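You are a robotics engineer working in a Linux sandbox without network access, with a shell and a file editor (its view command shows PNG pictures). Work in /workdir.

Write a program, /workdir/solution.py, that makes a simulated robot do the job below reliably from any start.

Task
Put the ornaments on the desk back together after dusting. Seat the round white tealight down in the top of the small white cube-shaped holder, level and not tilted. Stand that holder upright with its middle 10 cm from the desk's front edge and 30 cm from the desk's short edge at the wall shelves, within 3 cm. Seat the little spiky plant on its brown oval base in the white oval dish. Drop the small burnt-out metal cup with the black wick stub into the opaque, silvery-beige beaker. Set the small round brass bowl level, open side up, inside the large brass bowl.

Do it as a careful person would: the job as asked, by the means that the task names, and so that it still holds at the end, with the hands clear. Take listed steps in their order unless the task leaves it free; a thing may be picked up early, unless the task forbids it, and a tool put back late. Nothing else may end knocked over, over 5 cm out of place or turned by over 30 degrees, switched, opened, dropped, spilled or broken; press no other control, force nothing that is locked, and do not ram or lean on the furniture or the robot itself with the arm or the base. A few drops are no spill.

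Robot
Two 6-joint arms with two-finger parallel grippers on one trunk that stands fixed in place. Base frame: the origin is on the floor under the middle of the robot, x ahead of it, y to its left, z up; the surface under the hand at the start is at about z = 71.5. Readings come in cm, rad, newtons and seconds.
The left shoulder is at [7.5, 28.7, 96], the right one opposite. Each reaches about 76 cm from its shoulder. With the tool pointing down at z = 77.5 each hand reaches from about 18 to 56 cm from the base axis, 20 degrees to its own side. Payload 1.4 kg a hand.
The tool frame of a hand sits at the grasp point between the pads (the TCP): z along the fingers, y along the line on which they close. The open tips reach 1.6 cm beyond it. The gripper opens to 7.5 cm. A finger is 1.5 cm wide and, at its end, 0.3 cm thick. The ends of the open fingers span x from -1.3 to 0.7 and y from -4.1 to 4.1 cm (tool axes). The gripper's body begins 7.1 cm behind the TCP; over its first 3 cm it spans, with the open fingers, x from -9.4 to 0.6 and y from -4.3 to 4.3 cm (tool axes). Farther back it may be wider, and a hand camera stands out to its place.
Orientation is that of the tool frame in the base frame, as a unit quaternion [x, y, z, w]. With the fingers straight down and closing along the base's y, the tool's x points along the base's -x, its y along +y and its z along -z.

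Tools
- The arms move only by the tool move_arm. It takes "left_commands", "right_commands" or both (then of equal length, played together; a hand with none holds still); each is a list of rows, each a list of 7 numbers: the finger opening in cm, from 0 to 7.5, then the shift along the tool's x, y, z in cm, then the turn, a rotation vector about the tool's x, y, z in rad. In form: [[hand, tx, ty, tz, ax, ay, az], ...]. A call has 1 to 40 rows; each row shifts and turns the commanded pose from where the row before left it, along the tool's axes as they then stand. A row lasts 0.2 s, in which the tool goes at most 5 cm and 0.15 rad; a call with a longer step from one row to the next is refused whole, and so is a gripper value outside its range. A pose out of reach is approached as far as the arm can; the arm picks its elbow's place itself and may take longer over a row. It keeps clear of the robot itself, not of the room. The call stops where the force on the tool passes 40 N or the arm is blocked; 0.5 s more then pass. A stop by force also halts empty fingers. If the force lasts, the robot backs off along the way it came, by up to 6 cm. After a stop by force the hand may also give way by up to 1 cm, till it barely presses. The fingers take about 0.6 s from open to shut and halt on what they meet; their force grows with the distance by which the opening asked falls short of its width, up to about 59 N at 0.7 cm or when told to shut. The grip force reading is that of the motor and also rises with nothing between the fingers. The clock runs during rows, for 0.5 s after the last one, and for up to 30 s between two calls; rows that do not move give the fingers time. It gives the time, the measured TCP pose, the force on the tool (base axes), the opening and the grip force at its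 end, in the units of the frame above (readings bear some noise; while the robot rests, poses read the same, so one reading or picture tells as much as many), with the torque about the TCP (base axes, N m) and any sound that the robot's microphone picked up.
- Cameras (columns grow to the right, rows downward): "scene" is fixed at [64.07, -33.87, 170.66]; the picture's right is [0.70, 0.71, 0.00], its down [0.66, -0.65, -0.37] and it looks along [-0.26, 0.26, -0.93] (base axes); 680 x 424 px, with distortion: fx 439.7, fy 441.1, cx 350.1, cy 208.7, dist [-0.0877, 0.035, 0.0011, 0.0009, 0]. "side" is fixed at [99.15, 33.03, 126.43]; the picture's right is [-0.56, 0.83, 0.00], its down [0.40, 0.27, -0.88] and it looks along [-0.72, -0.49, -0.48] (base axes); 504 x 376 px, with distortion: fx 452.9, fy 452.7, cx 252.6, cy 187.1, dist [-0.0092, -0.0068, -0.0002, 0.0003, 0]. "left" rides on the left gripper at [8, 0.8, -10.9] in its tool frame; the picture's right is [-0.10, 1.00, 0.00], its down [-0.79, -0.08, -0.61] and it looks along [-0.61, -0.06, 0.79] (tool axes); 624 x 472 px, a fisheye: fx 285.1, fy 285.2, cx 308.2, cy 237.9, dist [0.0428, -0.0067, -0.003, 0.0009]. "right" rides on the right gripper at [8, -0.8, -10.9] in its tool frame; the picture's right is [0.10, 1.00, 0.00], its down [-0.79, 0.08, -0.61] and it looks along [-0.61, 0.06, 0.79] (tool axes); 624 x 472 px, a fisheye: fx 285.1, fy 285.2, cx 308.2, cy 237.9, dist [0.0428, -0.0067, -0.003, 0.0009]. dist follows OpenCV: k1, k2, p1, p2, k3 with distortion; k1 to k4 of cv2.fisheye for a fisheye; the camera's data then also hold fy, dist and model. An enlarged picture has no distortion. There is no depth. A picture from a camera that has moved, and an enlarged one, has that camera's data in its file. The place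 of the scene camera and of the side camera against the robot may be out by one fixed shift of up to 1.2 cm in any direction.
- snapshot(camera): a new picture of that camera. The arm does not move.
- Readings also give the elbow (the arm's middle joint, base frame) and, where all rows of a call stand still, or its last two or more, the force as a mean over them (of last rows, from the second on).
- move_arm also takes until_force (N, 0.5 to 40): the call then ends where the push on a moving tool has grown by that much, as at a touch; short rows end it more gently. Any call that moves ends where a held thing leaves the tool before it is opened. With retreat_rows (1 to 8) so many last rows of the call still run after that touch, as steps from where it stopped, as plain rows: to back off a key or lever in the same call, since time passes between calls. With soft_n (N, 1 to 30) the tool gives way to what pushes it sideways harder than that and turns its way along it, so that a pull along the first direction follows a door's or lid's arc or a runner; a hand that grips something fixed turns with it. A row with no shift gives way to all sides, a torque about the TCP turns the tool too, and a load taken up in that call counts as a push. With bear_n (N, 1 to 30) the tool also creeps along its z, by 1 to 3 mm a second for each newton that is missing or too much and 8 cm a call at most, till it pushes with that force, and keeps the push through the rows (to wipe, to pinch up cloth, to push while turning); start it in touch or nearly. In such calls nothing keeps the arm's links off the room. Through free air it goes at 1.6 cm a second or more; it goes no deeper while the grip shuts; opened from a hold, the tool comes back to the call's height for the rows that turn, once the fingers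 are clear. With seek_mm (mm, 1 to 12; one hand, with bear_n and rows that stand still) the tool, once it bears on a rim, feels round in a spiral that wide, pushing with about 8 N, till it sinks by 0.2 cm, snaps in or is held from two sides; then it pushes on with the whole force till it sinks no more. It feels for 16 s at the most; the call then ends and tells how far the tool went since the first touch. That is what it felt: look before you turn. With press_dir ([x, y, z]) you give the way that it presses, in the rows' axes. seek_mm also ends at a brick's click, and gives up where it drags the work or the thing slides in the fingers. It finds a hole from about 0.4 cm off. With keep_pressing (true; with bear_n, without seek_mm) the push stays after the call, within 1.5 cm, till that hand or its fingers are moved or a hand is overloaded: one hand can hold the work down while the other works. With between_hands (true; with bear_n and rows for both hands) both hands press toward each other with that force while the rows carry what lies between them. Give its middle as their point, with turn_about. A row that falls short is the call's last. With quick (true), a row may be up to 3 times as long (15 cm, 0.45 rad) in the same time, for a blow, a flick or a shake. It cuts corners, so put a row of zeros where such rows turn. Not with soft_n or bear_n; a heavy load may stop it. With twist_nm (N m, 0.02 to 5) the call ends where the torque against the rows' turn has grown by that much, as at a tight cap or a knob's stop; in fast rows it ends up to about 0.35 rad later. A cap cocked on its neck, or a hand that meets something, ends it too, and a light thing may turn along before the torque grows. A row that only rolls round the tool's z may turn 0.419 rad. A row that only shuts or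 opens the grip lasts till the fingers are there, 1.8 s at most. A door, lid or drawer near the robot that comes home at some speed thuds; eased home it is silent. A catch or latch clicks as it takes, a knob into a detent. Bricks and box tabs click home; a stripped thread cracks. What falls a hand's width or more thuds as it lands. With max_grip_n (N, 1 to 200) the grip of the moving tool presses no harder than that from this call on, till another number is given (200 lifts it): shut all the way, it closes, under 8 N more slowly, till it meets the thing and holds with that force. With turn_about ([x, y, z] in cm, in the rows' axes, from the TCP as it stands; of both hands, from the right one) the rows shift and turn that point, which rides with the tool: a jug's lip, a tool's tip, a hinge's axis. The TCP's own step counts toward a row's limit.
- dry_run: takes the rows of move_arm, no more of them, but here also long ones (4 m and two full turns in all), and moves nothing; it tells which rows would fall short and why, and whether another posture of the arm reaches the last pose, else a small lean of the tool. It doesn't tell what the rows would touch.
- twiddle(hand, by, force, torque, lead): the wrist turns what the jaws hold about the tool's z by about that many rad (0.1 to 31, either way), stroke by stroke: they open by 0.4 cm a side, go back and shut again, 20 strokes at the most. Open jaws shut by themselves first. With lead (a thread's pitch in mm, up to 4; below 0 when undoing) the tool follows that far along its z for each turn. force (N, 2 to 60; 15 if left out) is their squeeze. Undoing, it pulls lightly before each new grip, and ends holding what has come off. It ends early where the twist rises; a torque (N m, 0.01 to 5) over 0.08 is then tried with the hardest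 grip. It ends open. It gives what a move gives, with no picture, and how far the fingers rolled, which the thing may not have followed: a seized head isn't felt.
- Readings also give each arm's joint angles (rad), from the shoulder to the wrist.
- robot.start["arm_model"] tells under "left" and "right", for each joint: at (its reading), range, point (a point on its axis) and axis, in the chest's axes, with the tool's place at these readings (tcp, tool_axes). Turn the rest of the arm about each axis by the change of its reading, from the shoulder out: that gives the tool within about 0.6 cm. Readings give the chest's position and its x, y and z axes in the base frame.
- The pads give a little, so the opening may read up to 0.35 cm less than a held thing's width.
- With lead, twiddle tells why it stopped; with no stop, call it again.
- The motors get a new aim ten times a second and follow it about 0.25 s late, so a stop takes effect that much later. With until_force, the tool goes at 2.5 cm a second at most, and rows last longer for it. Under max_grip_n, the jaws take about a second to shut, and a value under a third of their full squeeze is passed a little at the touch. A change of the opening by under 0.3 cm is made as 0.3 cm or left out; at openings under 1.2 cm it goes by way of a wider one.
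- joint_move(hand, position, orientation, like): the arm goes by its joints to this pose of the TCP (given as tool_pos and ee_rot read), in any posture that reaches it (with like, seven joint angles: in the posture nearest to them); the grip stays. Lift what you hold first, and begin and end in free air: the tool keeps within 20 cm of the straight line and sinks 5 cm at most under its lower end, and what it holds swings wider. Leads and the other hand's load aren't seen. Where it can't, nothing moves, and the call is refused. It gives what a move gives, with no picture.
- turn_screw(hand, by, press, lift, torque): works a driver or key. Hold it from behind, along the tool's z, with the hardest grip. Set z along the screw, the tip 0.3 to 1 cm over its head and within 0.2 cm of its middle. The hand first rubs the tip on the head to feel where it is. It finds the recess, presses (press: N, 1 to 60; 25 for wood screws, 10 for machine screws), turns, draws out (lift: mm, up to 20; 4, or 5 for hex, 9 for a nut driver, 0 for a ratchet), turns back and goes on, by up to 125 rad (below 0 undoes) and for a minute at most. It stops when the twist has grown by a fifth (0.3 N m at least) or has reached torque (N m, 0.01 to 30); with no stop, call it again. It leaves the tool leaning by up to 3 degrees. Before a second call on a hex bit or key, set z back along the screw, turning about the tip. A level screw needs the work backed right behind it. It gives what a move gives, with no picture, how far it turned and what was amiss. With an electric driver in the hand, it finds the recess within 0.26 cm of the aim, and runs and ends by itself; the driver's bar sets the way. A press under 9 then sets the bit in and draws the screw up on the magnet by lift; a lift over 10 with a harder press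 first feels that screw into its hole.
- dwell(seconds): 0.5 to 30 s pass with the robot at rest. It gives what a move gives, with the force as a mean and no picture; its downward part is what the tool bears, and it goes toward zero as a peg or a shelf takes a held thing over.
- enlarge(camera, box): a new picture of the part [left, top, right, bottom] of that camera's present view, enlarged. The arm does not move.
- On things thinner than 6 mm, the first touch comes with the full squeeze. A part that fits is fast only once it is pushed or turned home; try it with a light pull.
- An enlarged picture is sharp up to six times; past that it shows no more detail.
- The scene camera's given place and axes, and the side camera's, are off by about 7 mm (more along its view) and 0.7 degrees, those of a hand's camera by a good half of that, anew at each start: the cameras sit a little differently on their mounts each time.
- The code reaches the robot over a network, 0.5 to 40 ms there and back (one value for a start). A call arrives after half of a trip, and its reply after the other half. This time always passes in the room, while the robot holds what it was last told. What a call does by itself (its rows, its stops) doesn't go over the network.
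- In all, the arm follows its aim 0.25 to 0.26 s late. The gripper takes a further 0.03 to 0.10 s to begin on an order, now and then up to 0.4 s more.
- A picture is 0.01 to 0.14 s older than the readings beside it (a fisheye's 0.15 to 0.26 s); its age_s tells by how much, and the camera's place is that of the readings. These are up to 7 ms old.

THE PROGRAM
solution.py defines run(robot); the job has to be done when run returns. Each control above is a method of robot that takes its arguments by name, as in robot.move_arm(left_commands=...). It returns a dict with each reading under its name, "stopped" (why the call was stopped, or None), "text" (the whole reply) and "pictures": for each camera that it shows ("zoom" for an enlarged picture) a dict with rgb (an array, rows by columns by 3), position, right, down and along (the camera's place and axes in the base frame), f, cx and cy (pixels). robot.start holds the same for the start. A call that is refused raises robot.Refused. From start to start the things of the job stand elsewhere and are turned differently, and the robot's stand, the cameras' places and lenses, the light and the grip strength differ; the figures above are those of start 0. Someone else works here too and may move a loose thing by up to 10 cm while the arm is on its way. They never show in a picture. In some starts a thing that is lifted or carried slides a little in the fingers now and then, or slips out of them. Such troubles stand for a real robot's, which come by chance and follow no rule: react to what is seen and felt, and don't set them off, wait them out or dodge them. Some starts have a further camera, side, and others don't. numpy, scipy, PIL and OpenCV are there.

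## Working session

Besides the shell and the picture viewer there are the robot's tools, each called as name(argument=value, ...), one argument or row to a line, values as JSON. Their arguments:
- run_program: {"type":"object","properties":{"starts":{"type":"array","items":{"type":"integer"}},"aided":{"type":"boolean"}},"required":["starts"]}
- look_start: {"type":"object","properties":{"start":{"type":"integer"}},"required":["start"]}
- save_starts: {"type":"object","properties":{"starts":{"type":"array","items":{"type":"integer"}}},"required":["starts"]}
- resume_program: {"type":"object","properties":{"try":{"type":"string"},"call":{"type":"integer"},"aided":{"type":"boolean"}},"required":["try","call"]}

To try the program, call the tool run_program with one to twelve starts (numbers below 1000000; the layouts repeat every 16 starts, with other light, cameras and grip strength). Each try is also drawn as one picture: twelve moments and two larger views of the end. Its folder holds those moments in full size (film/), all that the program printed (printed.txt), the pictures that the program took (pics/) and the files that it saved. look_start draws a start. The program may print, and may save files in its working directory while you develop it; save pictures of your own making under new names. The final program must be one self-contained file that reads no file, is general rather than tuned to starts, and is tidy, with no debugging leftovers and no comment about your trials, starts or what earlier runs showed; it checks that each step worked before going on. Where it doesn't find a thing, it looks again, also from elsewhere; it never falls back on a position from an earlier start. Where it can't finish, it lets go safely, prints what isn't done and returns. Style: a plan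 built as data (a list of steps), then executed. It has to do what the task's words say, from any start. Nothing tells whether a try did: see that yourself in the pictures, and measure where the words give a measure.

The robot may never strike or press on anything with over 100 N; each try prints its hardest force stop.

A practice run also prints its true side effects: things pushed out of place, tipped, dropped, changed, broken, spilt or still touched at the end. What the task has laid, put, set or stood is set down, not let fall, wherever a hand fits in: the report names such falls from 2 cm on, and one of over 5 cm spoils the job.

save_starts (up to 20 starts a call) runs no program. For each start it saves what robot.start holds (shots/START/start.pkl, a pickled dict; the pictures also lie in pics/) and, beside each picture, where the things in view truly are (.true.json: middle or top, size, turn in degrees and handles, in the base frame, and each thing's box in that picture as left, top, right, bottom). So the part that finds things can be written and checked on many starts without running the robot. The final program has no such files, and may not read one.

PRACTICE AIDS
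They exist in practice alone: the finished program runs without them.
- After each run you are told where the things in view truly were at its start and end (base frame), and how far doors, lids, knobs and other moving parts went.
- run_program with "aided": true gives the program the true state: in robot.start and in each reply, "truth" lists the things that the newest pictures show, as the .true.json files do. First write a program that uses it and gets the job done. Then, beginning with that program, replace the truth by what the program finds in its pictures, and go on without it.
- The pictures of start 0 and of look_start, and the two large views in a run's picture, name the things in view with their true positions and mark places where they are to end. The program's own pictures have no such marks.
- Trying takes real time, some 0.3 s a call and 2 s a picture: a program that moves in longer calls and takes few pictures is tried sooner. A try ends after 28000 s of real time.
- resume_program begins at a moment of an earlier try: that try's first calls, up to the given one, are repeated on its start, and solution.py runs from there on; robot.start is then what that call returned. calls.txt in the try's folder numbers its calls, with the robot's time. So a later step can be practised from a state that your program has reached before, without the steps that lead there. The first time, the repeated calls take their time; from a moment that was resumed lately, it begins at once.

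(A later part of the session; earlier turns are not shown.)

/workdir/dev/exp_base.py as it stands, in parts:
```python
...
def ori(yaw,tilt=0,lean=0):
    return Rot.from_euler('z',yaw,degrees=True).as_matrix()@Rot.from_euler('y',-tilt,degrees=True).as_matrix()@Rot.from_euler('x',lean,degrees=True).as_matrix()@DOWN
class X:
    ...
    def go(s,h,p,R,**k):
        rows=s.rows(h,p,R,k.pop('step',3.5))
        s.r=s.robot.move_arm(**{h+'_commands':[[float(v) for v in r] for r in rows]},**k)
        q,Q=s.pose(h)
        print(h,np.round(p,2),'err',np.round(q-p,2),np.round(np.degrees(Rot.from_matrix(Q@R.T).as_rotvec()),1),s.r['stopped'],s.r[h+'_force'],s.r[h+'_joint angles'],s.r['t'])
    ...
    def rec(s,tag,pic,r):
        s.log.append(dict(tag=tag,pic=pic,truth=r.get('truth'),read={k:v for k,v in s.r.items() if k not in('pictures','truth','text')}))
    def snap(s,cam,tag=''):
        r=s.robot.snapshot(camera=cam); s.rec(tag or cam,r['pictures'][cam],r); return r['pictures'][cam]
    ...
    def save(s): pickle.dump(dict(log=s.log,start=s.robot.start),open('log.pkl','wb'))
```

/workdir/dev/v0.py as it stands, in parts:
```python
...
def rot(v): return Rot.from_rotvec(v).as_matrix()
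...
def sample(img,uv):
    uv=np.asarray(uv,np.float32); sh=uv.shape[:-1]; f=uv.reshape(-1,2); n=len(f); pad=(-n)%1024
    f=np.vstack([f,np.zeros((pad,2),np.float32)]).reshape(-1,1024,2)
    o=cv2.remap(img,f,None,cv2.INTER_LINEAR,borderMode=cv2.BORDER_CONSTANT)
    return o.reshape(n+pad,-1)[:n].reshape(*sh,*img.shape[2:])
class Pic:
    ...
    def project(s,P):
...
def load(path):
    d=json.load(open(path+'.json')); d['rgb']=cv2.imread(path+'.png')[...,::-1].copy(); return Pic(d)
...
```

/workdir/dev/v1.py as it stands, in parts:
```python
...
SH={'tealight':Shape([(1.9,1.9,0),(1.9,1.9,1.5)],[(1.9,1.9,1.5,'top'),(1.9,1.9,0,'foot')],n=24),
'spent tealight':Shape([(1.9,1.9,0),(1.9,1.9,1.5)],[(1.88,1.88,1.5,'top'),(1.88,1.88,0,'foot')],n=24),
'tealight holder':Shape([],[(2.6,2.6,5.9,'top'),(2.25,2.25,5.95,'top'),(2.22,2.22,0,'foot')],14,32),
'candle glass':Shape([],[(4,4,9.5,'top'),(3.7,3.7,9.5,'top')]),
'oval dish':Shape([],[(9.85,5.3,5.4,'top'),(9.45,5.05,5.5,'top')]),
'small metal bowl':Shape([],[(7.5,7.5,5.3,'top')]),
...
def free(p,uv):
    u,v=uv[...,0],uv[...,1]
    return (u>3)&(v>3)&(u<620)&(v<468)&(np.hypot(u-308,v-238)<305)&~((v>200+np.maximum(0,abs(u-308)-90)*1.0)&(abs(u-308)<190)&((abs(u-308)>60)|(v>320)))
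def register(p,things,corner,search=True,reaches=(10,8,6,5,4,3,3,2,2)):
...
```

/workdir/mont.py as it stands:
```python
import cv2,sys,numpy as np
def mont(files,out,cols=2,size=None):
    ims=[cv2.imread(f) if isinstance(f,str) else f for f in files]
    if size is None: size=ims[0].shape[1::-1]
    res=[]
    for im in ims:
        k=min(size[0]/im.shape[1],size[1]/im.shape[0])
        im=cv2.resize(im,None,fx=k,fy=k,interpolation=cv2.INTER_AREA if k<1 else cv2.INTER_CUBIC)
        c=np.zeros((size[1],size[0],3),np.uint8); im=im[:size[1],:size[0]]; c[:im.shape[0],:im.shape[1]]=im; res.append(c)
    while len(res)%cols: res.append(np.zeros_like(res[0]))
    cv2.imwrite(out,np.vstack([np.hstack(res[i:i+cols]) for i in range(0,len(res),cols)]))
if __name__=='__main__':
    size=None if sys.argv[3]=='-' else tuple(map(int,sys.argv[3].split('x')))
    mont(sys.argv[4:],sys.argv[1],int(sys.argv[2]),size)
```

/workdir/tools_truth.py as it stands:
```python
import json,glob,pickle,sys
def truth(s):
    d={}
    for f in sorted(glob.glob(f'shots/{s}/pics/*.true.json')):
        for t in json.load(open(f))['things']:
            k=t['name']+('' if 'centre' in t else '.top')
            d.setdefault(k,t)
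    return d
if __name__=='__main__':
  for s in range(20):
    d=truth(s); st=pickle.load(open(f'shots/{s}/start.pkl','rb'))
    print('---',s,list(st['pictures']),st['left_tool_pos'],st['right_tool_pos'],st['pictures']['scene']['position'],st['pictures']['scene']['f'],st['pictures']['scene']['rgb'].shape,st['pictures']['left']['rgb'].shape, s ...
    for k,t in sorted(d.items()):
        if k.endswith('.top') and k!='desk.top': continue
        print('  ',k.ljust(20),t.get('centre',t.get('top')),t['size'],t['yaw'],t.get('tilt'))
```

run_program(
  starts=[0],
)

```text
start 0: the program ran to its end; ended at 66 s after 47 calls; force stops 0; side effects: none; picture: runs/004_start0/film.png
truly, at the start (base frame, cm): tealight middle [51.4, 0.8, 72.3], turned 65.0 degrees; tealight holder top [33.1, -0.3, 75.3], turned -137.0 degrees; tealight holder middle [33.1, -0.3, 74.5], turned -137.0 degrees; desk top [71.5, -40.0, 71.5], turned -90.0 degrees; air plant middle [33.7, 16.9, 77.2], turned -164.0 degrees; white dish top [50.0, 15.0, 72.1], turned -90.0 degrees; spent tealight middle [34.6, -14.8, 72.3], turned 110.0 degrees; candle glass middle [48.0, -10.8, 76.2], turned 127.0 degrees; small metal bowl middle [35.4, -41.9, 74.2], turned -177.0 degrees; metal bowl top [58.0, -29.0, 71.9], turned -90.0 degrees; oval dish middle [50.0, 15.0, 74.3], turned -90.0 degrees; large metal bowl middle [58.0, -29.0, 75.2], turned -90.0 degrees
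truly, at the end (base frame, cm): tealight middle [51.4, 0.8, 72.3], turned 65.0 degrees; tealight holder top [33.1, -0.3, 75.3], turned -137.0 degrees; tealight holder middle [33.1, -0.3, 74.5], turned -137.0 degrees; desk top [71.5, -40.0, 71.5], turned -90.0 degrees; air plant middle [33.7, 16.9, 77.2], turned -164.0 degrees; white dish top [50.0, 15.0, 72.1], turned -90.0 degrees; spent tealight middle [34.6, -14.8, 72.3], turned 110.0 degrees; candle glass middle [48.0, -10.8, 76.2], turned 127.0 degrees; small metal bowl middle [35.4, -41.9, 74.2], turned -177.0 degrees; metal bowl top [58.0, -29.0, 71.9], turned -90.0 degrees; oval dish middle [50.0, 15.0, 74.3], turned -90.0 degrees; massage ball middle [66.0, 2.0, 75.2], turned -90.0 degrees; massage ball middle [66.0, -6.0, 75.2], turned -90.0 degrees; ball tray middle [66.0, -2.0, 73.0], turned -90.0 degrees; large metal bowl middle [58.0, -29.0, 75.2], turned -90.0 degrees; dumbbell middle [69.0, 15.0, 74.1], turned 5.0 degrees
truly, parts that move: timer dial turns from 0 (shut) to 270 (open) degrees: 0 at the start, 0 to 0 on the way, 0 at the end
-0.1] None [-2.6, 1.0, 0.5] [0.309, 0.637, 0.0, 1.332, 1.173, 1.569, 0.307] 22.0
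left [42. 17. 95.] err [ 0.04 -0.17 -0.8 ] [ 0.2  0.9 -0.1] None [-3.3, 2.3, -2.5] [0.314, 0.637, 0.0, 1.138, 1.382, 1.569, 0.311] 23.0
left [42.19 19.28 95.  ] err [-0.08 -0.16  0.28] [0.  0.3 0.2] None [-1.5, -1.5, -1.5] [0.202, 0.19, 0.0, 1.745, 0.843, 1.189, -0.768] 25.6
left [42.19 19.28 86.56] err [ 0.24 -0.19  0.9 ] [-0.1 -1.2  0. ] None [-0.2, -0.6, 1.4] [0.204, 0.264, 0.0, 1.983, 0.51, 1.189, -0.775] 29.6
left [42.19 19.28 95.  ] err [-0.29  0.26 -0.95] [ 0.   1.  -0.3] None [2.5, -0.7, -1.1] [0.192, 0.199, 0.0, 1.78, 0.82, 1.18, -0.789] 30.8
left [ 22  52 102] err [ 0.31 -0.39  0.02] [-0.2 -0.9 -0.5] None [-3.5, -5.0, -4.7] [-0.948, 0.168, 0.0, 1.484, 1.485, 1.557, 0.093] 35.0
right [ 30 -50 100] err [-0.15 -0.04  0.25] [-0.1  0.3 -0.5] None [-3.0, 4.4, -2.6] [-0.841, 0.159, 0.0, 1.566, 1.447, 1.052, -1.627] 38.9
right [ 33.   -53.02  95.  ] err [-2.7   2.99  4.65] [-34.2  13.8 -38.1] None [-0.2, 1.4, -0.8] [-0.864, 0.234, 0.0, 1.517, 1.525, 0.995, -1.77] 39.9
right [ 33.   -53.02  84.79] err [-2.56  2.95 14.43] [-33.2  13.6 -37.4] None [-0.3, 1.7, 0.0] [-0.869, 0.251, 0.0, 1.517, 1.527, 0.979, -1.791] 40.6
right [ 33.   -53.02  95.  ] err [-2.49  2.89  4.17] [-33.   12.9 -37.2] None [0.3, 1.1, 0.1] [-0.873, 0.253, 0.0, 1.517, 1.529, 0.972, -1.81] 41.5
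right [ 36 -40 100] err [ 0.32 -0.04 -0.42] [0.9 0.1 0.3] None [-0.5, -1.6, 0.1] [-0.38, -0.108, 0.0, 1.901, 0.864, 1.368, -0.332] 43.6
right [ 47.49 -26.    95.  ] err [-0.11 -0.26  0.66] [-0.2 -0.6  0.2] None [-1.6, -1.0, 1.7] [0.119, -0.002, 0.0, 2.138, 0.127, 1.66, 0.07] 45.3
right [ 47.49 -26.    85.12] err [ 0.08  0.   -0.28] [-0.2 -0.1 -0.1] None [0.3, -0.8, 1.9] [0.127, 0.248, 0.0, 2.353, -0.328, 1.672, 0.08] 50.1
right [ 47.49 -26.    95.  ] err [-0.04  0.   -1.  ] [-0.3  1.2  0. ] None [-0.3, 0.2, -2.4] [0.126, 0.04, 0.0, 2.143, 0.11, 1.669, 0.08] 51.3
right [ 36 -20 100] err [-0.32  0.04  0.64] [ 0.6 -1.  -0.9] None [-7.4, -2.4, -4.1] [0.347, 0.316, 0.0, 1.351, 1.456, 1.567, -0.161] 53.7
right [32.13 -0.86 95.  ] err [0.07 0.13 0.11] [ 0.3 -0.   0.9] None [-6.9, -8.2, -2.9] [0.827, 0.674, 0.0, 1.035, 1.429, 1.569, 0.113] 55.4
right [32.13 -0.86 81.1 ] err [-0.17 -0.05  0.4 ] [ 0.1 -0.1  0.3] None [-0.4, -0.4, 2.2] [0.827, 0.749, 0.0, 1.459, 0.929, 1.569, 0.122] 61.5
right [32.13 -0.86 95.  ] err [-0.29 -0.33 -1.34] [-1.2  0.9 -0.4] None [-5.8, -4.6, -2.9] [0.826, 0.675, 0.0, 1.098, 1.396, 1.573, 0.134] 63.0
```

```bash
cd /workdir; python3 - <<'E'
import pickle,numpy as np,cv2
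from mont import mont
L=pickle.load(open('runs/004_start0/log.pkl','rb'))['log']
print([(i,l['tag'],l['pic']['rgb'].shape) for i,l in enumerate(L)])
mont([L[i]['pic']['rgb'][...,::-1] for i in (1,3,5,11,13,14)],'pics/a.png',3,(520,400))
E
```

```text
[(0, 'left', (472, 624, 3)), (1, 'leftzoom', (624, 624, 3)), (2, 'left', (472, 624, 3)), (3, 'leftzoom', (624, 624, 3)), (4, 'left', (472, 624, 3)), (5, 'leftzoom', (624, 624, 3)), (6, 'left', (472, 624, 3)), (7, 'leftzoom', (624, 624, 3)), (8, 'right', (472, 624, 3)), (9, 'rightzoom', (624, 624, 3)), (10, 'right', (472, 624, 3)), (11, 'rightzoom', (624, 624, 3)), (12, 'right', (472, 624, 3)), (13, 'rightzoom', (624, 624, 3)), (14, 'fingers', (624, 624, 3)), (15, 'fingers', (624, 624, 3)), (16, 'fingers', (624, 624, 3))]
```

View /workdir/pics/a.png

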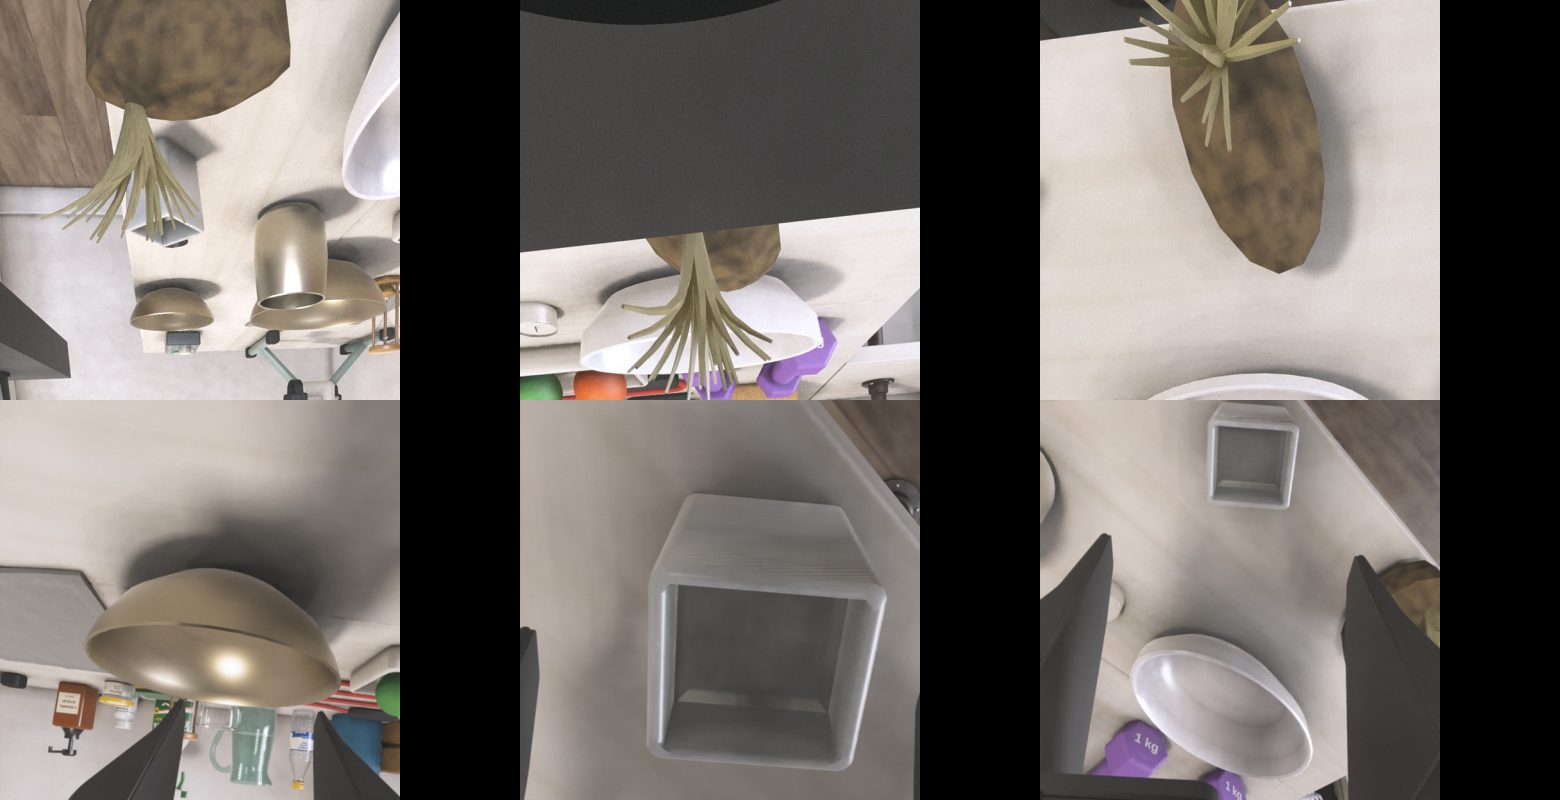

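```bash
cd /workdir; cat > dev/t3.py <<'E'
import sys; sys.path[:0]=['/workdir','/workdir/dev']
from v1 import *; from mont import mont; import pickle
from tools_truth import truth
tr=truth(0); things={k:(*tr[k]['centre'][:2],np.radians(tr[k]['yaw'])) for k in SH}
views=[]
for run in ('003','004'):
    L=pickle.load(open(f'runs/{run}_start0/log.pkl','rb'))['log']
    for i,l in enumerate(L):
        if l['tag'] in('left','right'):
            p=Pic(l['pic']); uv,W=register(p,things,(29,35)); views.append(p); p.tag=(run,i)
R=rot([0,0,np.radians(-164)]); o=np.array([33.7,16.9,71.5])
g=np.mgrid[-7:7:.15,-4:4:.15,0:9:.15]; P=np.stack(g,-1).reshape(-1,3); W=P@R.T+o
no=np.zeros(len(P)); n=np.zeros(len(P))
for p in views:
    c=p.project(o+[0,0,3]); 
    if not free(p,c) or np.linalg.norm(p.pos-o)>42: continue
    uv=p.project(W); ok=free(p,uv); col=sample(p.rgb,uv).astype(float)
    white=(col[:,2]>.8*col[:,0])&(col[:,2]>110)
    no+=ok&white; n+=ok
V=(no<=1).reshape(g[0].shape)
ims=[]
for z in (0.15,.6,1.2,2.1,3,3.9,4.8,5.4,6):
    m=V[:,:,int(round(z/.15))]; xs=g[0][:,:,0][m]; ys=g[1][:,:,0][m]
    print(z,(xs.min().round(2),xs.max().round(2),ys.min().round(2),ys.max().round(2)) if m.any() else None)
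    ims.append(np.dstack([m.T*255]*3).astype(np.uint8))
ims+= [np.dstack([V.any(1).T[::-1]*255]*3).astype(np.uint8),np.dstack([V.any(0).T[::-1]*255]*3).astype(np.uint8)]
# side elevation of the plant from the low view
p=[v for v in views if v.tag==('004',0)][0]
X,Z=np.meshgrid(np.arange(-9,11,.04),np.arange(13,-1,-.04)); im=sample(p.rgb,p.project(np.stack([X,0*X,Z],-1)@R.T+o))[...,::-1].copy()
for t in range(0,500,25): cv2.line(im,(t,0),(t,6),(0,0,255)); cv2.line(im,(0,t),(6,t),(0,0,255))
cv2.line(im,(225,0),(225,350),(0,0,255)); cv2.line(im,(0,325),(500,325),(0,0,255))
mont(ims,'pics/a.png',4,(200,115)); cv2.imwrite('pics/a.png',np.hstack([cv2.resize(cv2.imread('pics/a.png'),(812,350)),im]))
E
python3 dev/t3.py
```

```text
0.15 (np.float64(-4.75), np.float64(4.1), np.float64(-2.2), np.float64(2.0))
0.6 (np.float64(-4.9), np.float64(4.4), np.float64(-2.35), np.float64(2.3))
1.2 (np.float64(-4.9), np.float64(4.55), np.float64(-2.65), np.float64(2.45))
2.1 (np.float64(-5.05), np.float64(4.7), np.float64(-2.8), np.float64(2.6))
3 (np.float64(-5.2), np.float64(4.85), np.float64(-2.95), np.float64(2.75))
3.9 (np.float64(-5.2), np.float64(5.0), np.float64(-2.95), np.float64(2.75))
4.8 (np.float64(-5.2), np.float64(5.0), np.float64(-2.8), np.float64(2.75))
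5.4 (np.float64(-4.75), np.float64(5.0), np.float64(-2.5), np.float64(2.6))
6 (np.float64(-4.3), np.float64(4.85), np.float64(-2.2), np.float64(2.15))
```

View /workdir/pics/a.png

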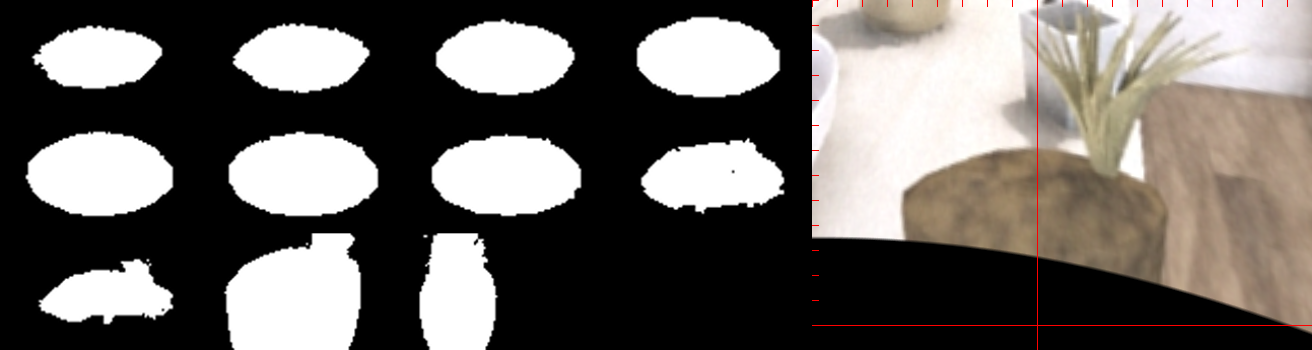

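```bash
cd /workdir; cat dev/exp_base.py - > solution.py <<'E'
def run(robot):
    x=X(robot); T={t['name']:t for t in robot.start['truth'] if 'centre' in t}
    import builtins; pr=builtins.print
    x.go('right',[18,-52,102],ori(-60)); x.go('left',[18,52,102],ori(60))
    x.snap('scene')
    for j in range(3):
        for i in range(3):
            r=robot.enlarge(camera='scene',box=[220*i,137*j,220*i+240,137*j+150]); x.rec('tile',r['pictures']['zoom'],r)
    for l in x.log:
        for t in l['truth']:
            if 'centre' in t: T[t['name']]=t
    def hover(h,name,z):
        if name not in T: return
        c=np.array(T[name]['centre']); d=c[:2]-[6,30 if h=='left' else -30]; r=np.hypot(*d)
        tilt=0 if r<42 else min(35,(r-40)*2)
        x.go(h,[c[0],c[1],z],ori(np.degrees(np.arctan2(d[1],d[0])),tilt),until_force=None) if False else x.go(h,[c[0],c[1],z],ori(np.degrees(np.arctan2(d[1],d[0])),tilt))
        x.snap(h)
    hover('left','tealight',88); hover('left','tealight holder',87); hover('left','air plant',90); hover('left','oval dish',90)
    x.go('left',[18,52,102],ori(60))
    hover('right','small metal bowl',90); hover('right','spent tealight',87); hover('right','candle glass',90)
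    x.save()
E
```

```text
(no output)
```

run_program(
  starts=[1,2,3,4,5,6,7,8,9,10,11,12],
  aided=true,
)

```text
start 1: the program ran to its end; ended at 26 s after 27 calls; force stops 0; side effects: none; picture: runs/005_start1/film.png
truly, at the start (base frame, cm): tealight middle [59.3, -3.3, 72.3], turned -123.0 degrees; tealight holder top [37.7, -1.6, 75.3], turned 68.0 degrees; tealight holder middle [37.7, -1.6, 74.5], turned 68.0 degrees; desk top [76.5, -40.0, 71.5], turned -90.0 degrees; air plant middle [39.0, 22.5, 77.2], turned -160.0 degrees; white dish top [54.8, 21.9, 72.1], turned 71.0 degrees; spent tealight middle [42.6, -11.4, 72.3], turned 75.0 degrees; candle glass middle [55.7, -12.1, 76.2], turned 172.0 degrees; small metal bowl middle [39.7, -27.5, 74.2], turned -180.0 degrees; metal bowl top [63.0, -29.0, 71.9], turned -90.0 degrees; oval dish middle [54.8, 21.9, 74.3], turned 71.0 degrees; large metal bowl middle [63.0, -29.0, 75.2], turned -90.0 degrees
truly, at the end (base frame, cm): tealight middle [59.3, -3.3, 72.3], turned -123.0 degrees; tealight holder top [37.7, -1.6, 75.3], turned 68.0 degrees; tealight holder middle [37.7, -1.6, 74.5], turned 68.0 degrees; desk top [76.5, -40.0, 71.5], turned -90.0 degrees; air plant middle [39.0, 22.5, 77.2], turned -160.0 degrees; white dish top [54.8, 21.9, 72.1], turned 71.0 degrees; spent tealight middle [42.6, -11.4, 72.3], turned 75.0 degrees; candle glass middle [55.7, -12.1, 76.2], turned 172.0 degrees; small metal bowl middle [39.7, -27.5, 74.2], turned -180.0 degrees; metal bowl top [63.0, -29.0, 71.9], turned -90.0 degrees; massage ball middle [71.0, -6.0, 75.2], turned -90.0 degrees; large metal bowl middle [63.0, -29.0, 75.2], turned -90.0 degrees; ball tray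 middle [71.0, -2.0, 73.0], turned -90.0 degrees; massage ball middle [71.0, 2.0, 75.2], turned -90.0 degrees; resistance tube grip middle [79.8, 4.6, 72.8], turned -90.0 degrees; hourglass middle [78.5, -35.5, 77.7], turned -90.0 degrees
right [ 18 -52 102] err [-0.1   0.15 -0.05] [-0.2 -0.1  0.2] None [-2.1, 5.3, -3.7] [-1.068, 0.086, 0.0, 1.58, 1.473, 1.571, -0.023] 2.7
left [ 18  52 102] err [-0.17 -0.23 -0.11] [0.6 0.1 0. ] None [-1.1, -3.2, -2.4] [-1.066, 0.077, 0.0, 1.59, 1.466, 1.578, -0.017] 5.9
left [59.3 -3.3 88. ] err [-0.26  1.65  2.45] [-1.9 -0.9  3.1] None [-5.4, 3.6, 0.5] [0.536, 1.204, 0.0, 0.332, 0.967, 1.573, 0.037] 11.1
left [37.7 -1.6 87. ] err [-0.99  0.39 -1.3 ] [ 1.6  2.  -0.7] None [7.6, -7.1, -0.9] [0.792, 0.777, 0.0, 1.225, 1.019, 1.564, -0.005] 13.2
left [39.  22.5 90. ] err [ 0.02 -0.11 -0.2 ] [-0.3  0.5  0.2] None [4.5, -1.4, -1.3] [0.223, 0.468, 0.0, 1.574, 1.107, 1.564, 0.003] 15.2
left [54.8 21.9 90. ] err [-0.23 -0.26  1.07] [-0.3 -0.7 -0.4] None [-9.7, 1.3, -1.6] [0.169, 0.756, 0.0, 1.058, 0.984, 1.567, 0.0] 16.8
left [ 18  52 102] err [-0.02 -0.28 -0.3 ] [-0.2 -0.4  0.5] None [-1.7, -5.0, -3.6] [-1.07, 0.082, 0.0, 1.592, 1.466, 1.564, -0.012] 20.2
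right [ 39.7 -27.5  90. ] err [ 0.07 -0.05  0.45] [ 0.3  0.1 -0.6] None [-7.9, 0.5, -1.1] [0.068, 0.456, 0.0, 1.564, 1.122, 1.564, 0.005] 22.7
right [ 42.6 -11.4  87. ] err [ 0.29 -0.13  0.15] [ 0.2 -0.5 -0.1] None [-9.0, -4.8, -1.0] [0.464, 0.775, 0.0, 1.18, 1.176, 1.571, -0.002] 24.3
right [ 55.7 -12.1  90. ] err [-0.57  0.31 -0.19] [-0.3  0.6  0.9] None [-12.4, -4.0, -3.0] [0.356, 0.803, 0.0, 1.042, 0.859, 1.571, -0.007] 25.7

start 2: the program ran to its end; ended at 27 s after 27 calls; force stops 0; side effects: none; picture: runs/005_start2/film.png
truly, at the start (base frame, cm): tealight middle [42.0, -10.5, 72.3], turned 64.0 degrees; tealight holder top [39.6, -3.7, 75.3], turned 178.0 degrees; tealight holder middle [39.6, -3.7, 74.5], turned 178.0 degrees; desk top [71.5, -35.0, 71.5], turned -90.0 degrees; air plant middle [33.4, 30.6, 77.2], turned 90.0 degrees; white dish top [51.3, 12.9, 72.1], turned 92.0 degrees; spent tealight middle [35.6, -12.5, 72.3], turned -100.0 degrees; candle glass middle [54.1, -3.8, 76.2], turned 7.0 degrees; small metal bowl middle [36.5, -33.0, 74.2], turned 6.0 degrees; metal bowl top [58.0, -24.0, 71.9], turned -90.0 degrees; oval dish middle [51.3, 12.9, 74.3], turned 92.0 degrees; large metal bowl middle [58.0, -24.0, 75.2], turned -90.0 degrees
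truly, at the end (base frame, cm): tealight middle [42.0, -10.5, 72.3], turned 64.0 degrees; tealight holder top [39.6, -3.7, 75.3], turned 178.0 degrees; tealight holder middle [39.6, -3.7, 74.5], turned 178.0 degrees; desk top [71.5, -35.0, 71.5], turned -90.0 degrees; air plant middle [33.4, 30.6, 77.2], turned 90.0 degrees; white dish top [51.3, 12.9, 72.1], turned 92.0 degrees; spent tealight middle [35.6, -12.5, 72.3], turned -100.0 degrees; candle glass middle [54.1, -3.8, 76.2], turned 7.0 degrees; small metal bowl middle [36.5, -33.0, 74.2], turned 6.0 degrees; metal bowl top [58.0, -24.0, 71.9], turned -90.0 degrees; massage ball middle [66.0, -1.0, 75.2], turned -90.0 degrees; massage ball middle [66.0, 7.0, 75.2], turned -90.0 degrees; ball tray middle [66.0, 3.0, 73.0], turned -90.0 degrees; oval dish middle [51.3, 12.9, 74.3], turned 92.0 degrees; large metal bowl middle [58.0, -24.0, 75.2], turned -90.0 degrees; resistance tube grip middle [74.8, 9.6, 72.8], turned -90.0 degrees
truly, parts that move: timer dial turns from 0 (shut) to 270 (open) degrees: 0 at the start, 0 to 0 on the way, 0 at the end
right [ 18 -52 102] err [-0.08  0.2  -0.08] [-0.4  0.1 -0. ] None [-1.4, 3.4, -2.4] [-1.065, 0.082, 0.0, 1.585, 1.471, 1.574, -0.017] 2.8
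left [ 18  52 102] err [-0.26 -0.14  0.22] [0.3 0.  0. ] None [-0.6, -3.1, -1.9] [-1.072, 0.084, 0.0, 1.571, 1.484, 1.574, -0.024] 5.9
left [ 42.  -10.5  88. ] err [0.27 0.35 0.55] [-0.5 -0.3  0.5] None [-7.9, 9.6, -1.3] [0.836, 0.813, 0.0, 1.096, 0.726, 1.569, 0.002] 10.9
left [39.6 -3.7 87. ] err [-0.07 -0.32 -0.73] [ 0.5  0.6 -0.6] None [7.9, -9.1, 0.0] [0.792, 0.808, 0.0, 1.145, 0.935, 1.569, -0.005] 12.1
left [33.4 30.6 90. ] err [ 0.19  0.12 -0.07] [-0.3  0.1  0.2] None [3.9, -0.9, -1.1] [-0.028, 0.23, 0.0, 1.894, 1.019, 1.566, -0.003] 14.9
left [51.3 12.9 90. ] err [-0.34  0.01  0.53] [-0.4 -0.6  0.4] None [-1.1, 1.6, 0.1] [0.363, 0.744, 0.0, 1.094, 1.0, 1.571, 0.009] 17.2
left [ 18  52 102] err [ 0.49 -0.12  0.09] [ 0.7 -0.  -0.5] None [-1.8, -3.7, -3.8] [-1.047, 0.091, 0.0, 1.566, 1.473, 1.576, -0.009] 20.8
right [ 36.5 -33.   90. ] err [-0.36  0.01  0.32] [ 0.6 -0.  -0.3] None [-7.1, 0.1, -0.5] [-0.105, 0.323, 0.0, 1.756, 1.063, 1.56, 0.0] 23.1
right [ 35.6 -12.5  87. ] err [ 0.02  0.14 -0.04] [ 0.2 -0.2  0.1] None [-6.0, -4.2, -0.7] [0.538, 0.51, 0.0, 1.627, 1.002, 1.569, 0.0] 24.9
right [54.1 -3.8 90. ] err [0.1  0.25 0.11] [-0.2  0.3  0.6] None [-12.2, -6.3, -2.8] [0.501, 0.852, 0.0, 0.967, 0.813, 1.569, -0.007] 26.7

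start 3: the program ran to its end; ended at 24 s after 27 calls; force stops 0; side effects: none; picture: runs/005_start3/film.png
truly, at the start (base frame, cm): tealight middle [32.1, 4.7, 72.3], turned -150.0 degrees; tealight holder top [37.1, -4.9, 75.3], turned -97.0 degrees; tealight holder middle [37.1, -4.9, 74.5], turned -97.0 degrees; desk top [71.5, -35.0, 71.5], turned -90.0 degrees; air plant middle [36.8, 20.9, 77.2], turned 154.0 degrees; white dish top [50.0, 20.0, 72.1], turned -90.0 degrees; spent tealight middle [31.1, -11.4, 72.3], turned -161.0 degrees; candle glass middle [49.9, -3.0, 76.2], turned -80.0 degrees; small metal bowl middle [35.2, -23.5, 74.2], turned -84.0 degrees; metal bowl top [58.0, -24.0, 71.9], turned -90.0 degrees; oval dish middle [50.0, 20.0, 74.3], turned -90.0 degrees; massage ball middle [66.0, 7.0, 75.2], turned -90.0 degrees
truly, at the end (base frame, cm): tealight middle [32.1, 4.7, 72.3], turned -150.0 degrees; tealight holder top [37.1, -4.9, 75.3], turned -97.0 degrees; tealight holder middle [37.1, -4.9, 74.5], turned -97.0 degrees; desk top [71.5, -35.0, 71.5], turned -90.0 degrees; air plant middle [36.8, 20.9, 77.2], turned 154.0 degrees; white dish top [50.0, 20.0, 72.1], turned -90.0 degrees; spent tealight middle [31.1, -11.4, 72.3], turned -161.0 degrees; candle glass middle [49.9, -3.0, 76.2], turned -80.0 degrees; small metal bowl middle [35.2, -23.5, 74.2], turned -84.0 degrees; metal bowl top [58.0, -24.0, 71.9], turned -90.0 degrees; massage ball middle [66.0, -1.0, 75.2], turned -90.0 degrees; massage ball middle [66.0, 7.0, 75.2], turned -90.0 degrees; ball tray middle [66.0, 3.0, 73.0], turned -90.0 degrees; large metal bowl middle [58.0, -24.0, 75.2], turned -90.0 degrees; oval dish middle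 [50.0, 20.0, 74.3], turned -90.0 degrees; resistance tube grip middle [74.8, 9.6, 72.8], turned -90.0 degrees
truly, parts that move: timer dial turns from 0 (shut) to 270 (open) degrees: 0 at the start, 0 to 0 on the way, 0 at the end
right [ 18 -52 102] err [ 0.07  0.3  -0.06] [-0.1  0.3  0.1] None [-2.1, 5.3, -3.7] [-1.058, 0.089, 0.0, 1.576, 1.478, 1.576, -0.012] 3.1
left [ 18  52 102] err [ 0.03 -0.05 -0.01] [ 0.6 -0.1  0. ] None [-2.7, -5.2, -4.4] [-1.065, 0.086, 0.0, 1.576, 1.47, 1.574, -0.017] 6.1
left [32.1  4.7 88. ] err [-0.11  0.17  0.61] [-0.9 -0.   0.7] None [-5.7, 5.9, -0.4] [0.763, 0.548, 0.0, 1.496, 1.087, 1.56, 0.005] 9.9
left [37.1 -4.9 87. ] err [-0.28  0.    0.  ] [ 0.3  0.2 -0.4] None [-3.3, 5.1, 0.1] [0.848, 0.771, 0.0, 1.178, 0.962, 1.571, -0.005] 11.3
left [36.8 20.9 90. ] err [ 0.58 -0.38 -0.37] [ 0.1 -0.2 -0.2] None [5.3, -1.5, 0.3] [0.293, 0.419, 0.0, 1.651, 1.068, 1.573, 0.002] 13.4
left [50. 20. 90.] err [-0.31 -0.05  0.41] [-0.2 -0.6 -0.2] None [-10.6, 1.8, -0.9] [0.227, 0.719, 0.0, 1.133, 1.1, 1.571, -0.002] 14.8
left [ 18  52 102] err [ 0.08 -0.29  0.15] [0.1 0.5 0.3] None [-0.3, -3.9, -4.1] [-1.056, 0.091, 0.0, 1.566, 1.487, 1.58, -0.003] 18.2
right [ 35.2 -23.5  90. ] err [-0.39 -0.25  0.13] [ 0.1  0.  -0.6] None [-6.7, -1.7, -1.2] [0.213, 0.295, 0.0, 1.803, 1.044, 1.569, 0.002] 21.0
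right [ 31.1 -11.4  87. ] err [ 0.16 -0.2   0.2 ] [ 0.  -0.1  0.2] None [-2.4, -2.2, -3.0] [0.63, 0.393, 0.0, 1.791, 0.956, 1.571, -0.01] 22.3
right [49.9 -3.  90. ] err [0.06 0.47 0.26] [ 0.1 -0.3  0.5] None [-9.6, -6.2, -2.0] [0.559, 0.81, 0.0, 1.007, 0.916, 1.571, -0.003] 24.1

start 4: the program ran to its end; ended at 24 s after 27 calls; force stops 0; side effects: none; picture: runs/005_start4/film.png
truly, at the start (base frame, cm): tealight middle [53.2, 9.7, 72.3], turned 179.0 degrees; tealight holder top [40.4, 4.1, 75.3], turned -3.0 degrees; tealight holder middle [40.4, 4.1, 74.5], turned -3.0 degrees; desk top [71.5, -30.0, 71.5], turned -90.0 degrees; air plant middle [35.2, 28.4, 77.2], turned -17.0 degrees; white dish top [49.6, 29.4, 72.1], turned -98.0 degrees; spent tealight middle [37.9, -3.2, 72.3], turned -2.0 degrees; candle glass middle [50.5, -1.0, 76.2], turned -87.0 degrees; small metal bowl middle [35.6, -18.6, 74.2], turned -175.0 degrees; metal bowl top [57.8, -18.1, 71.9], turned 178.0 degrees; oval dish middle [49.6, 29.4, 74.3], turned -98.0 degrees; large metal bowl middle [57.8, -18.1, 75.2], turned 178.0 degrees
truly, at the end (base frame, cm): tealight middle [53.2, 9.7, 72.3], turned 179.0 degrees; tealight holder top [40.4, 4.1, 75.3], turned -3.0 degrees; tealight holder middle [40.4, 4.1, 74.5], turned -3.0 degrees; desk top [71.5, -30.0, 71.5], turned -90.0 degrees; air plant middle [35.2, 28.4, 77.2], turned -17.0 degrees; white dish top [49.6, 29.4, 72.1], turned -98.0 degrees; spent tealight middle [37.9, -3.2, 72.3], turned -2.0 degrees; candle glass middle [50.5, -1.0, 76.2], turned -87.0 degrees; small metal bowl middle [35.6, -18.6, 74.2], turned -175.0 degrees; metal bowl top [57.8, -18.1, 71.9], turned 178.0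 degrees; massage ball middle [66.0, 4.0, 75.2], turned -90.0 degrees; large metal bowl middle [57.8, -18.1, 75.2], turned 178.0 degrees; ball tray middle [66.0, 8.0, 73.0], turned -90.0 degrees; massage ball middle [66.0, 12.0, 75.2], turned -90.0 degrees; resistance tube grip middle [74.8, 14.6, 72.8], turned -90.0 degrees; oval dish middle [49.6, 29.4, 74.3], turned -98.0 degrees
truly, parts that move: timer dial turns from 0 (shut) to 270 (open) degrees: 0 at the start, 0 to 0 on the way, 0 at the end; start key slides from 0 (shut) to 2 (open) mm: -0 at the start, -0 to -0 on the way, -0 at the end
right [ 18 -52 102] err [-0.08 -0.02  0.01] [-0.3  0.3  0.1] None [-2.2, 3.3, -3.1] [-1.065, 0.093, 0.0, 1.569, 1.478, 1.58, -0.019] 3.4
left [ 18  52 102] err [ 0.05 -0.52  0.09] [-0.3  0.5  0.3] None [-2.1, -4.3, -2.4] [-1.056, 0.087, 0.0, 1.574, 1.489, 1.576, -0.003] 5.9
left [53.2  9.7 88. ] err [-0.1   0.66  0.33] [ 0.  -0.8  0.2] None [-10.2, 4.4, -1.6] [0.396, 0.773, 0.0, 1.148, 0.81, 1.573, -0.009] 10.1
left [40.4  4.1 87. ] err [ 0.01 -0.27 -0.35] [-0.2 -0.2 -0.8] None [7.3, -5.4, 0.6] [0.651, 0.754, 0.0, 1.225, 1.051, 1.571, -0.007] 11.7
left [35.2 28.4 90. ] err [ 0.17 -0.09  0.06] [0.6 0.4 0.3] None [2.4, -0.6, -0.2] [0.061, 0.302, 0.0, 1.796, 1.052, 1.58, 0.01] 13.8
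left [49.6 29.4 90. ] err [-0.69  0.1   0.81] [ 0.1 -0.2 -0.1] None [-12.2, 0.4, -2.5] [0.012, 0.696, 0.0, 1.155, 1.159, 1.573, -0.003] 15.4
left [ 18  52 102] err [ 0.35  0.04 -0.66] [-0.   0.3  0. ] None [-1.5, -4.6, -3.7] [-1.056, 0.101, 0.0, 1.587, 1.456, 1.576, -0.009] 18.4
right [ 35.6 -18.6  90. ] err [-0.17 -0.08  0.5 ] [ 0.7 -0.2 -0.4] None [-4.8, -2.2, -0.8] [0.361, 0.36, 0.0, 1.698, 1.075, 1.56, 0.003] 21.3
right [37.9 -3.2 87. ] err [0.06 0.27 0.14] [-0.1 -0.4  0.1] None [-7.0, -7.1, -1.8] [0.705, 0.81, 0.0, 1.121, 1.206, 1.576, 0.005] 22.8
right [50.5 -1.  90. ] err [-0.14  0.02  0.  ] [-0.3  0.2  0.4] None [-8.9, -6.0, -1.2] [0.581, 0.817, 0.0, 1.016, 0.855, 1.573, -0.005] 24.2

start 5: the program ran to its end; ended at 24 s after 27 calls; force stops 0; side effects: none; picture: runs/005_start5/film.png
truly, at the start (base frame, cm): tealight middle [46.3, 10.5, 72.3], turned 78.0 degrees; tealight holder top [33.5, -1.5, 75.3], turned -16.0 degrees; tealight holder middle [33.5, -1.5, 74.5], turned -16.0 degrees; desk top [66.5, -35.0, 71.5], turned -90.0 degrees; air plant middle [32.0, 30.0, 77.2], turned 105.0 degrees; white dish top [44.4, 25.0, 72.1], turned -80.0 degrees; spent tealight middle [31.8, -9.5, 72.3], turned -116.0 degrees; candle glass middle [44.6, -2.1, 76.2], turned -37.0 degrees; small metal bowl middle [33.5, -30.5, 74.2], turned 89.0 degrees; metal bowl top [53.0, -24.0, 71.9], turned -90.0 degrees; oval dish middle [44.4, 25.0, 74.3], turned -80.0 degrees; large metal bowl middle [53.0, -24.0, 75.2], turned -90.0 degrees; massage ball middle [61.0, 7.0, 75.2], turned -90.0 degrees; massage ball middle [61.0, -1.0, 75.2], turned -90.0 degrees; dumbbell middle [64.0, 20.0, 74.1], turned 5.0 degrees; ball tray middle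 [61.0, 3.0, 73.0], turned -90.0 degrees
truly, at the end (base frame, cm): tealight middle [46.3, 10.5, 72.3], turned 78.0 degrees; tealight holder top [33.5, -1.5, 75.3], turned -16.0 degrees; tealight holder middle [33.5, -1.5, 74.5], turned -16.0 degrees; desk top [66.5, -35.0, 71.5], turned -90.0 degrees; air plant middle [32.0, 30.0, 77.2], turned 105.0 degrees; white dish top [44.4, 25.0, 72.1], turned -80.0 degrees; spent tealight middle [31.8, -9.5, 72.3], turned -116.0 degrees; candle glass middle [48.4, 2.2, 76.2], turned -39.0 degrees; small metal bowl middle [33.5, -30.5, 74.2], turned 89.0 degrees; metal bowl top [53.0, -24.0, 71.9], turned -90.0 degrees; massage ball middle [61.0, -1.0, 75.2], turned -90.0 degrees; massage ball middle [61.0, 7.0, 75.2], turned -90.0 degrees; ball tray middle [61.0, 3.0, 73.0], turned -90.0 degrees; large metal bowl middle [53.0, -24.0, 75.2], turned -90.0 degrees; oval dish middle [44.4, 25.0, 74.3], turned -80.0 degrees; resistance tube grip middle [69.8, 9.6, 72.8], turned -90.0 degrees
truly, parts that move: timer dial turns from 0 (shut) to 270 (open) degrees: 0 at the start, 0 to 0 on the way, 0 at the end
right [ 18 -52 102] err [ 0.12  0.23 -0.29] [-0.5  0.   0.1] None [-0.5, 2.3, -1.7] [-1.058, 0.082, 0.0, 1.592, 1.461, 1.576, -0.012] 3.0
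left [ 18  52 102] err [-0.08 -0.13 -0.03] [0.2 0.3 0.2] None [-1.2, -3.2, -0.7] [-1.065, 0.087, 0.0, 1.576, 1.477, 1.576, -0.016] 5.9
left [46.3 10.5 88. ] err [ 0.01 -0.02  0.67] [-0.7 -0.9  0.3] None [-10.2, 4.9, -1.6] [0.449, 0.73, 0.0, 1.183, 1.044, 1.566, 0.003] 9.7
left [33.5 -1.5 87. ] err [0.05 0.1  0.01] [ 0.   0.1 -0.2] None [-8.3, 9.0, -1.3] [0.85, 0.813, 0.0, 1.122, 1.208, 1.571, -0.005] 11.5
left [32. 30. 90.] err [ 0.43 -0.07 -0.24] [ 0.6  0.5 -0.3] None [7.1, -0.6, -0.4] [0.009, 0.197, 0.0, 1.941, 1.011, 1.581, 0.003] 14.0
left [44.4 25.  90. ] err [-0.19  0.37  0.43] [ 0.1 -0.5  0.7] None [-8.5, 1.8, -2.5] [0.122, 0.634, 0.0, 1.29, 1.211, 1.573, 0.002] 15.4
left [ 18  52 102] err [ 0.31  0.06 -0.23] [-0.2  0.4 -0.3] None [-1.9, -4.6, -4.2] [-1.054, 0.108, 0.0, 1.562, 1.478, 1.578, -0.012] 18.4
right [ 33.5 -30.5  90. ] err [-0.45 -0.12  0.57] [ 0.5  0.2 -0.7] None [-3.9, -0.1, -1.0] [-0.028, 0.204, 0.0, 1.897, 1.042, 1.564, 0.002] 20.7
right [31.8 -9.5 87. ] err [0.38 0.02 0.04] [ 0.6 -0.6  0.4] None [-4.1, -4.0, 0.2] [0.665, 0.456, 0.0, 1.703, 0.969, 1.571, -0.012] 22.6
right [44.6 -2.1 90. ] err [-0.31  0.27  0.11] [-0.2 -0.2  0.8] None [-8.8, -6.4, -1.4] [0.635, 0.763, 0.0, 1.073, 1.038, 1.576, -0.003] 24.2

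start 6: the program ran to its end; ended at 23 s after 27 calls; force stops 0; side effects: none; picture: runs/005_start6/film.png
truly, at the start (base frame, cm): tealight middle [42.6, 4.3, 72.3], turned -41.0 degrees; tealight holder top [28.7, -1.8, 75.3], turned 63.0 degrees; tealight holder middle [28.7, -1.8, 74.5], turned 63.0 degrees; air plant middle [29.3, 23.0, 77.2], turned -104.0 degrees; white dish top [43.9, 27.8, 72.1], turned 87.0 degrees; spent tealight middle [34.3, -8.9, 72.3], turned 109.0 degrees; candle glass middle [43.0, -7.1, 76.2], turned -170.0 degrees; small metal bowl middle [30.2, -30.1, 74.2], turned 86.0 degrees; metal bowl top [53.0, -24.0, 71.9], turned -90.0 degrees; oval dish middle [43.9, 27.8, 74.3], turned 87.0 degrees; large metal bowl middle [53.0, -24.0, 75.2], turned -90.0 degrees; massage ball middle [61.0, 7.0, 75.2], turned -90.0 degrees; massage ball middle [61.0, -1.0, 75.2], turned -90.0 degrees; ball tray middle [61.0, 3.0, 73.0], turned -90.0 degrees; dumbbell middle [64.0, 20.0, 74.1], turned 5.0 degrees; dumbbell middle [63.0, 30.0, 74.1], turned -6.0 degrees
truly, at the end (base frame, cm): tealight middle [42.6, 4.3, 72.3], turned -41.0 degrees; tealight holder top [28.7, -1.8, 75.3], turned 63.0 degrees; tealight holder middle [28.7, -1.8, 74.5], turned 63.0 degrees; air plant middle [29.3, 23.0, 77.2], turned -104.0 degrees; white dish top [43.9, 27.8, 72.1], turned 87.0 degrees; spent tealight middle [34.3, -8.9, 72.3], turned 109.0 degrees; candle glass middle [43.0, -7.1, 76.2], turned -170.0 degrees; small metal bowl middle [30.2, -30.1, 74.2], turned 86.0 degrees; metal bowl top [53.0, -24.0, 71.9], turned -90.0 degrees; massage ball middle [61.0, -1.0, 75.2], turned -90.0 degrees; large metal bowl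 middle [53.0, -24.0, 75.2], turned -90.0 degrees; ball tray middle [61.0, 3.0, 73.0], turned -90.0 degrees; massage ball middle [61.0, 7.0, 75.2], turned -90.0 degrees; hourglass middle [68.5, -30.5, 77.7], turned -90.0 degrees; resistance tube grip middle [69.8, 9.6, 72.8], turned -90.0 degrees; dumbbell middle [64.0, 20.0, 74.1], turned 5.0 degrees
truly, parts that move: timer dial turns from 0 (shut) to 270 (open) degrees: 0 at the start, 0 to 0 on the way, 0 at the end
right [ 18 -52 102] err [-0.07  0.17 -0.16] [-0.4  0.2  0.3] None [-1.4, 5.7, -3.1] [-1.063, 0.082, 0.0, 1.587, 1.468, 1.578, -0.019] 2.9
left [ 18  52 102] err [-0.05 -0.2  -0.01] [ 0.4 -0.  -0.2] None [-3.0, -4.6, -4.8] [-1.065, 0.082, 0.0, 1.58, 1.475, 1.574, -0.019] 5.8
left [42.6  4.3 88. ] err [0.02 0.23 0.59] [-0.7 -0.3  0.4] None [-8.0, 5.1, -1.8] [0.604, 0.731, 0.0, 1.183, 1.051, 1.562, 0.002] 9.7
left [28.7 -1.8 87. ] err [ 0.07  0.18 -0.41] [ 0.4  0.7 -0. ] None [-3.6, 3.1, -0.6] [0.944, 0.703, 0.0, 1.332, 1.119, 1.564, -0.009] 11.2
left [29.3 23.  90. ] err [ 0.26 -0.26  0.1 ] [ 0.1 -0.2 -0.2] None [4.9, -2.4, 0.8] [0.3, 0.117, 0.0, 2.019, 1.002, 1.574, 0.005] 13.4
left [43.9 27.8 90. ] err [-0.29  0.12  0.37] [ 0.1 -0.5 -0.5] None [-9.3, 1.0, -2.2] [0.058, 0.6, 0.0, 1.344, 1.19, 1.573, -0.009] 14.9
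left [ 18  52 102] err [-0.01 -0.27 -0.26] [-0.   0.3  0.5] None [0.4, 0.2, -0.3] [-1.065, 0.087, 0.0, 1.587, 1.471, 1.574, -0.009] 17.6
right [ 30.2 -30.1  90. ] err [-0.18 -0.12  0.47] [ 0.7  0.1 -0.8] None [-5.0, 0.5, -1.0] [-0.019, 0.093, 0.0, 2.033, 1.018, 1.559, -0.002] 20.0
right [34.3 -8.9 87. ] err [ 0.01  0.04 -0.21] [ 0.4 -0.5 -0.1] None [-7.0, -5.0, -1.3] [0.641, 0.536, 0.0, 1.59, 1.004, 1.571, 0.002] 22.0
right [43.  -7.1 90. ] err [-0.23  0.33  0.2 ] [-0.2 -0.1  0.9] None [-11.0, -5.9, -2.6] [0.565, 0.737, 0.0, 1.112, 1.171, 1.574, -0.005] 23.1

start 7: the program ran to its end; ended at 25 s after 27 calls; force stops 0; side effects: none; picture: runs/005_start7/film.png
truly, at the start (base frame, cm): tealight middle [53.8, 6.3, 72.3], turned 7.0 degrees; tealight holder top [31.7, 10.6, 75.3], turned -52.0 degrees; tealight holder middle [31.7, 10.6, 74.5], turned -52.0 degrees; desk top [71.5, -35.0, 71.5], turned -90.0 degrees; air plant middle [35.5, 34.0, 77.2], turned -152.0 degrees; white dish top [50.0, 20.0, 72.1], turned -90.0 degrees; spent tealight middle [31.9, -10.0, 72.3], turned -108.0 degrees; candle glass middle [48.0, -3.3, 76.2], turned -128.0 degrees; small metal bowl middle [36.4, -30.9, 74.2], turned -162.0 degrees; metal bowl top [58.0, -24.0, 71.9], turned -90.0 degrees; oval dish middle [50.0, 20.0, 74.3], turned -90.0 degrees; large metal bowl middle [58.0, -24.0, 75.2], turned -90.0 degrees; massage ball middle [66.0, 7.0, 75.2], turned -90.0 degrees
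truly, at the end (base frame, cm): tealight middle [53.8, 6.3, 72.3], turned 7.0 degrees; tealight holder top [31.7, 10.6, 75.3], turned -52.0 degrees; tealight holder middle [31.7, 10.6, 74.5], turned -52.0 degrees; desk top [71.5, -35.0, 71.5], turned -90.0 degrees; air plant middle [35.5, 34.0, 77.2], turned -152.0 degrees; white dish top [50.0, 20.0, 72.1], turned -90.0 degrees; spent tealight middle [31.9, -10.0, 72.3], turned -108.0 degrees; candle glass middle [48.0, -3.3, 76.2], turned -128.0 degrees; small metal bowl middle [36.4, -30.9, 74.2], turned -162.0 degrees; metal bowl top [58.0, -24.0, 71.9], turned -90.0 degrees; massage ball middle [66.0, -1.0, 75.2], turned -90.0 degrees; massage ball middle [66.0, 7.0, 75.2], turned -90.0 degrees; ball tray middle [66.0, 3.0, 73.0], turned -90.0 degrees; large metal bowl middle [58.0, -24.0, 75.2], turned -90.0 degrees; oval dish middle [50.0, 20.0, 74.3], turned -90.0 degrees; resistance tube grip middle [74.8, 9.6, 72.8], turned -90.0 degrees
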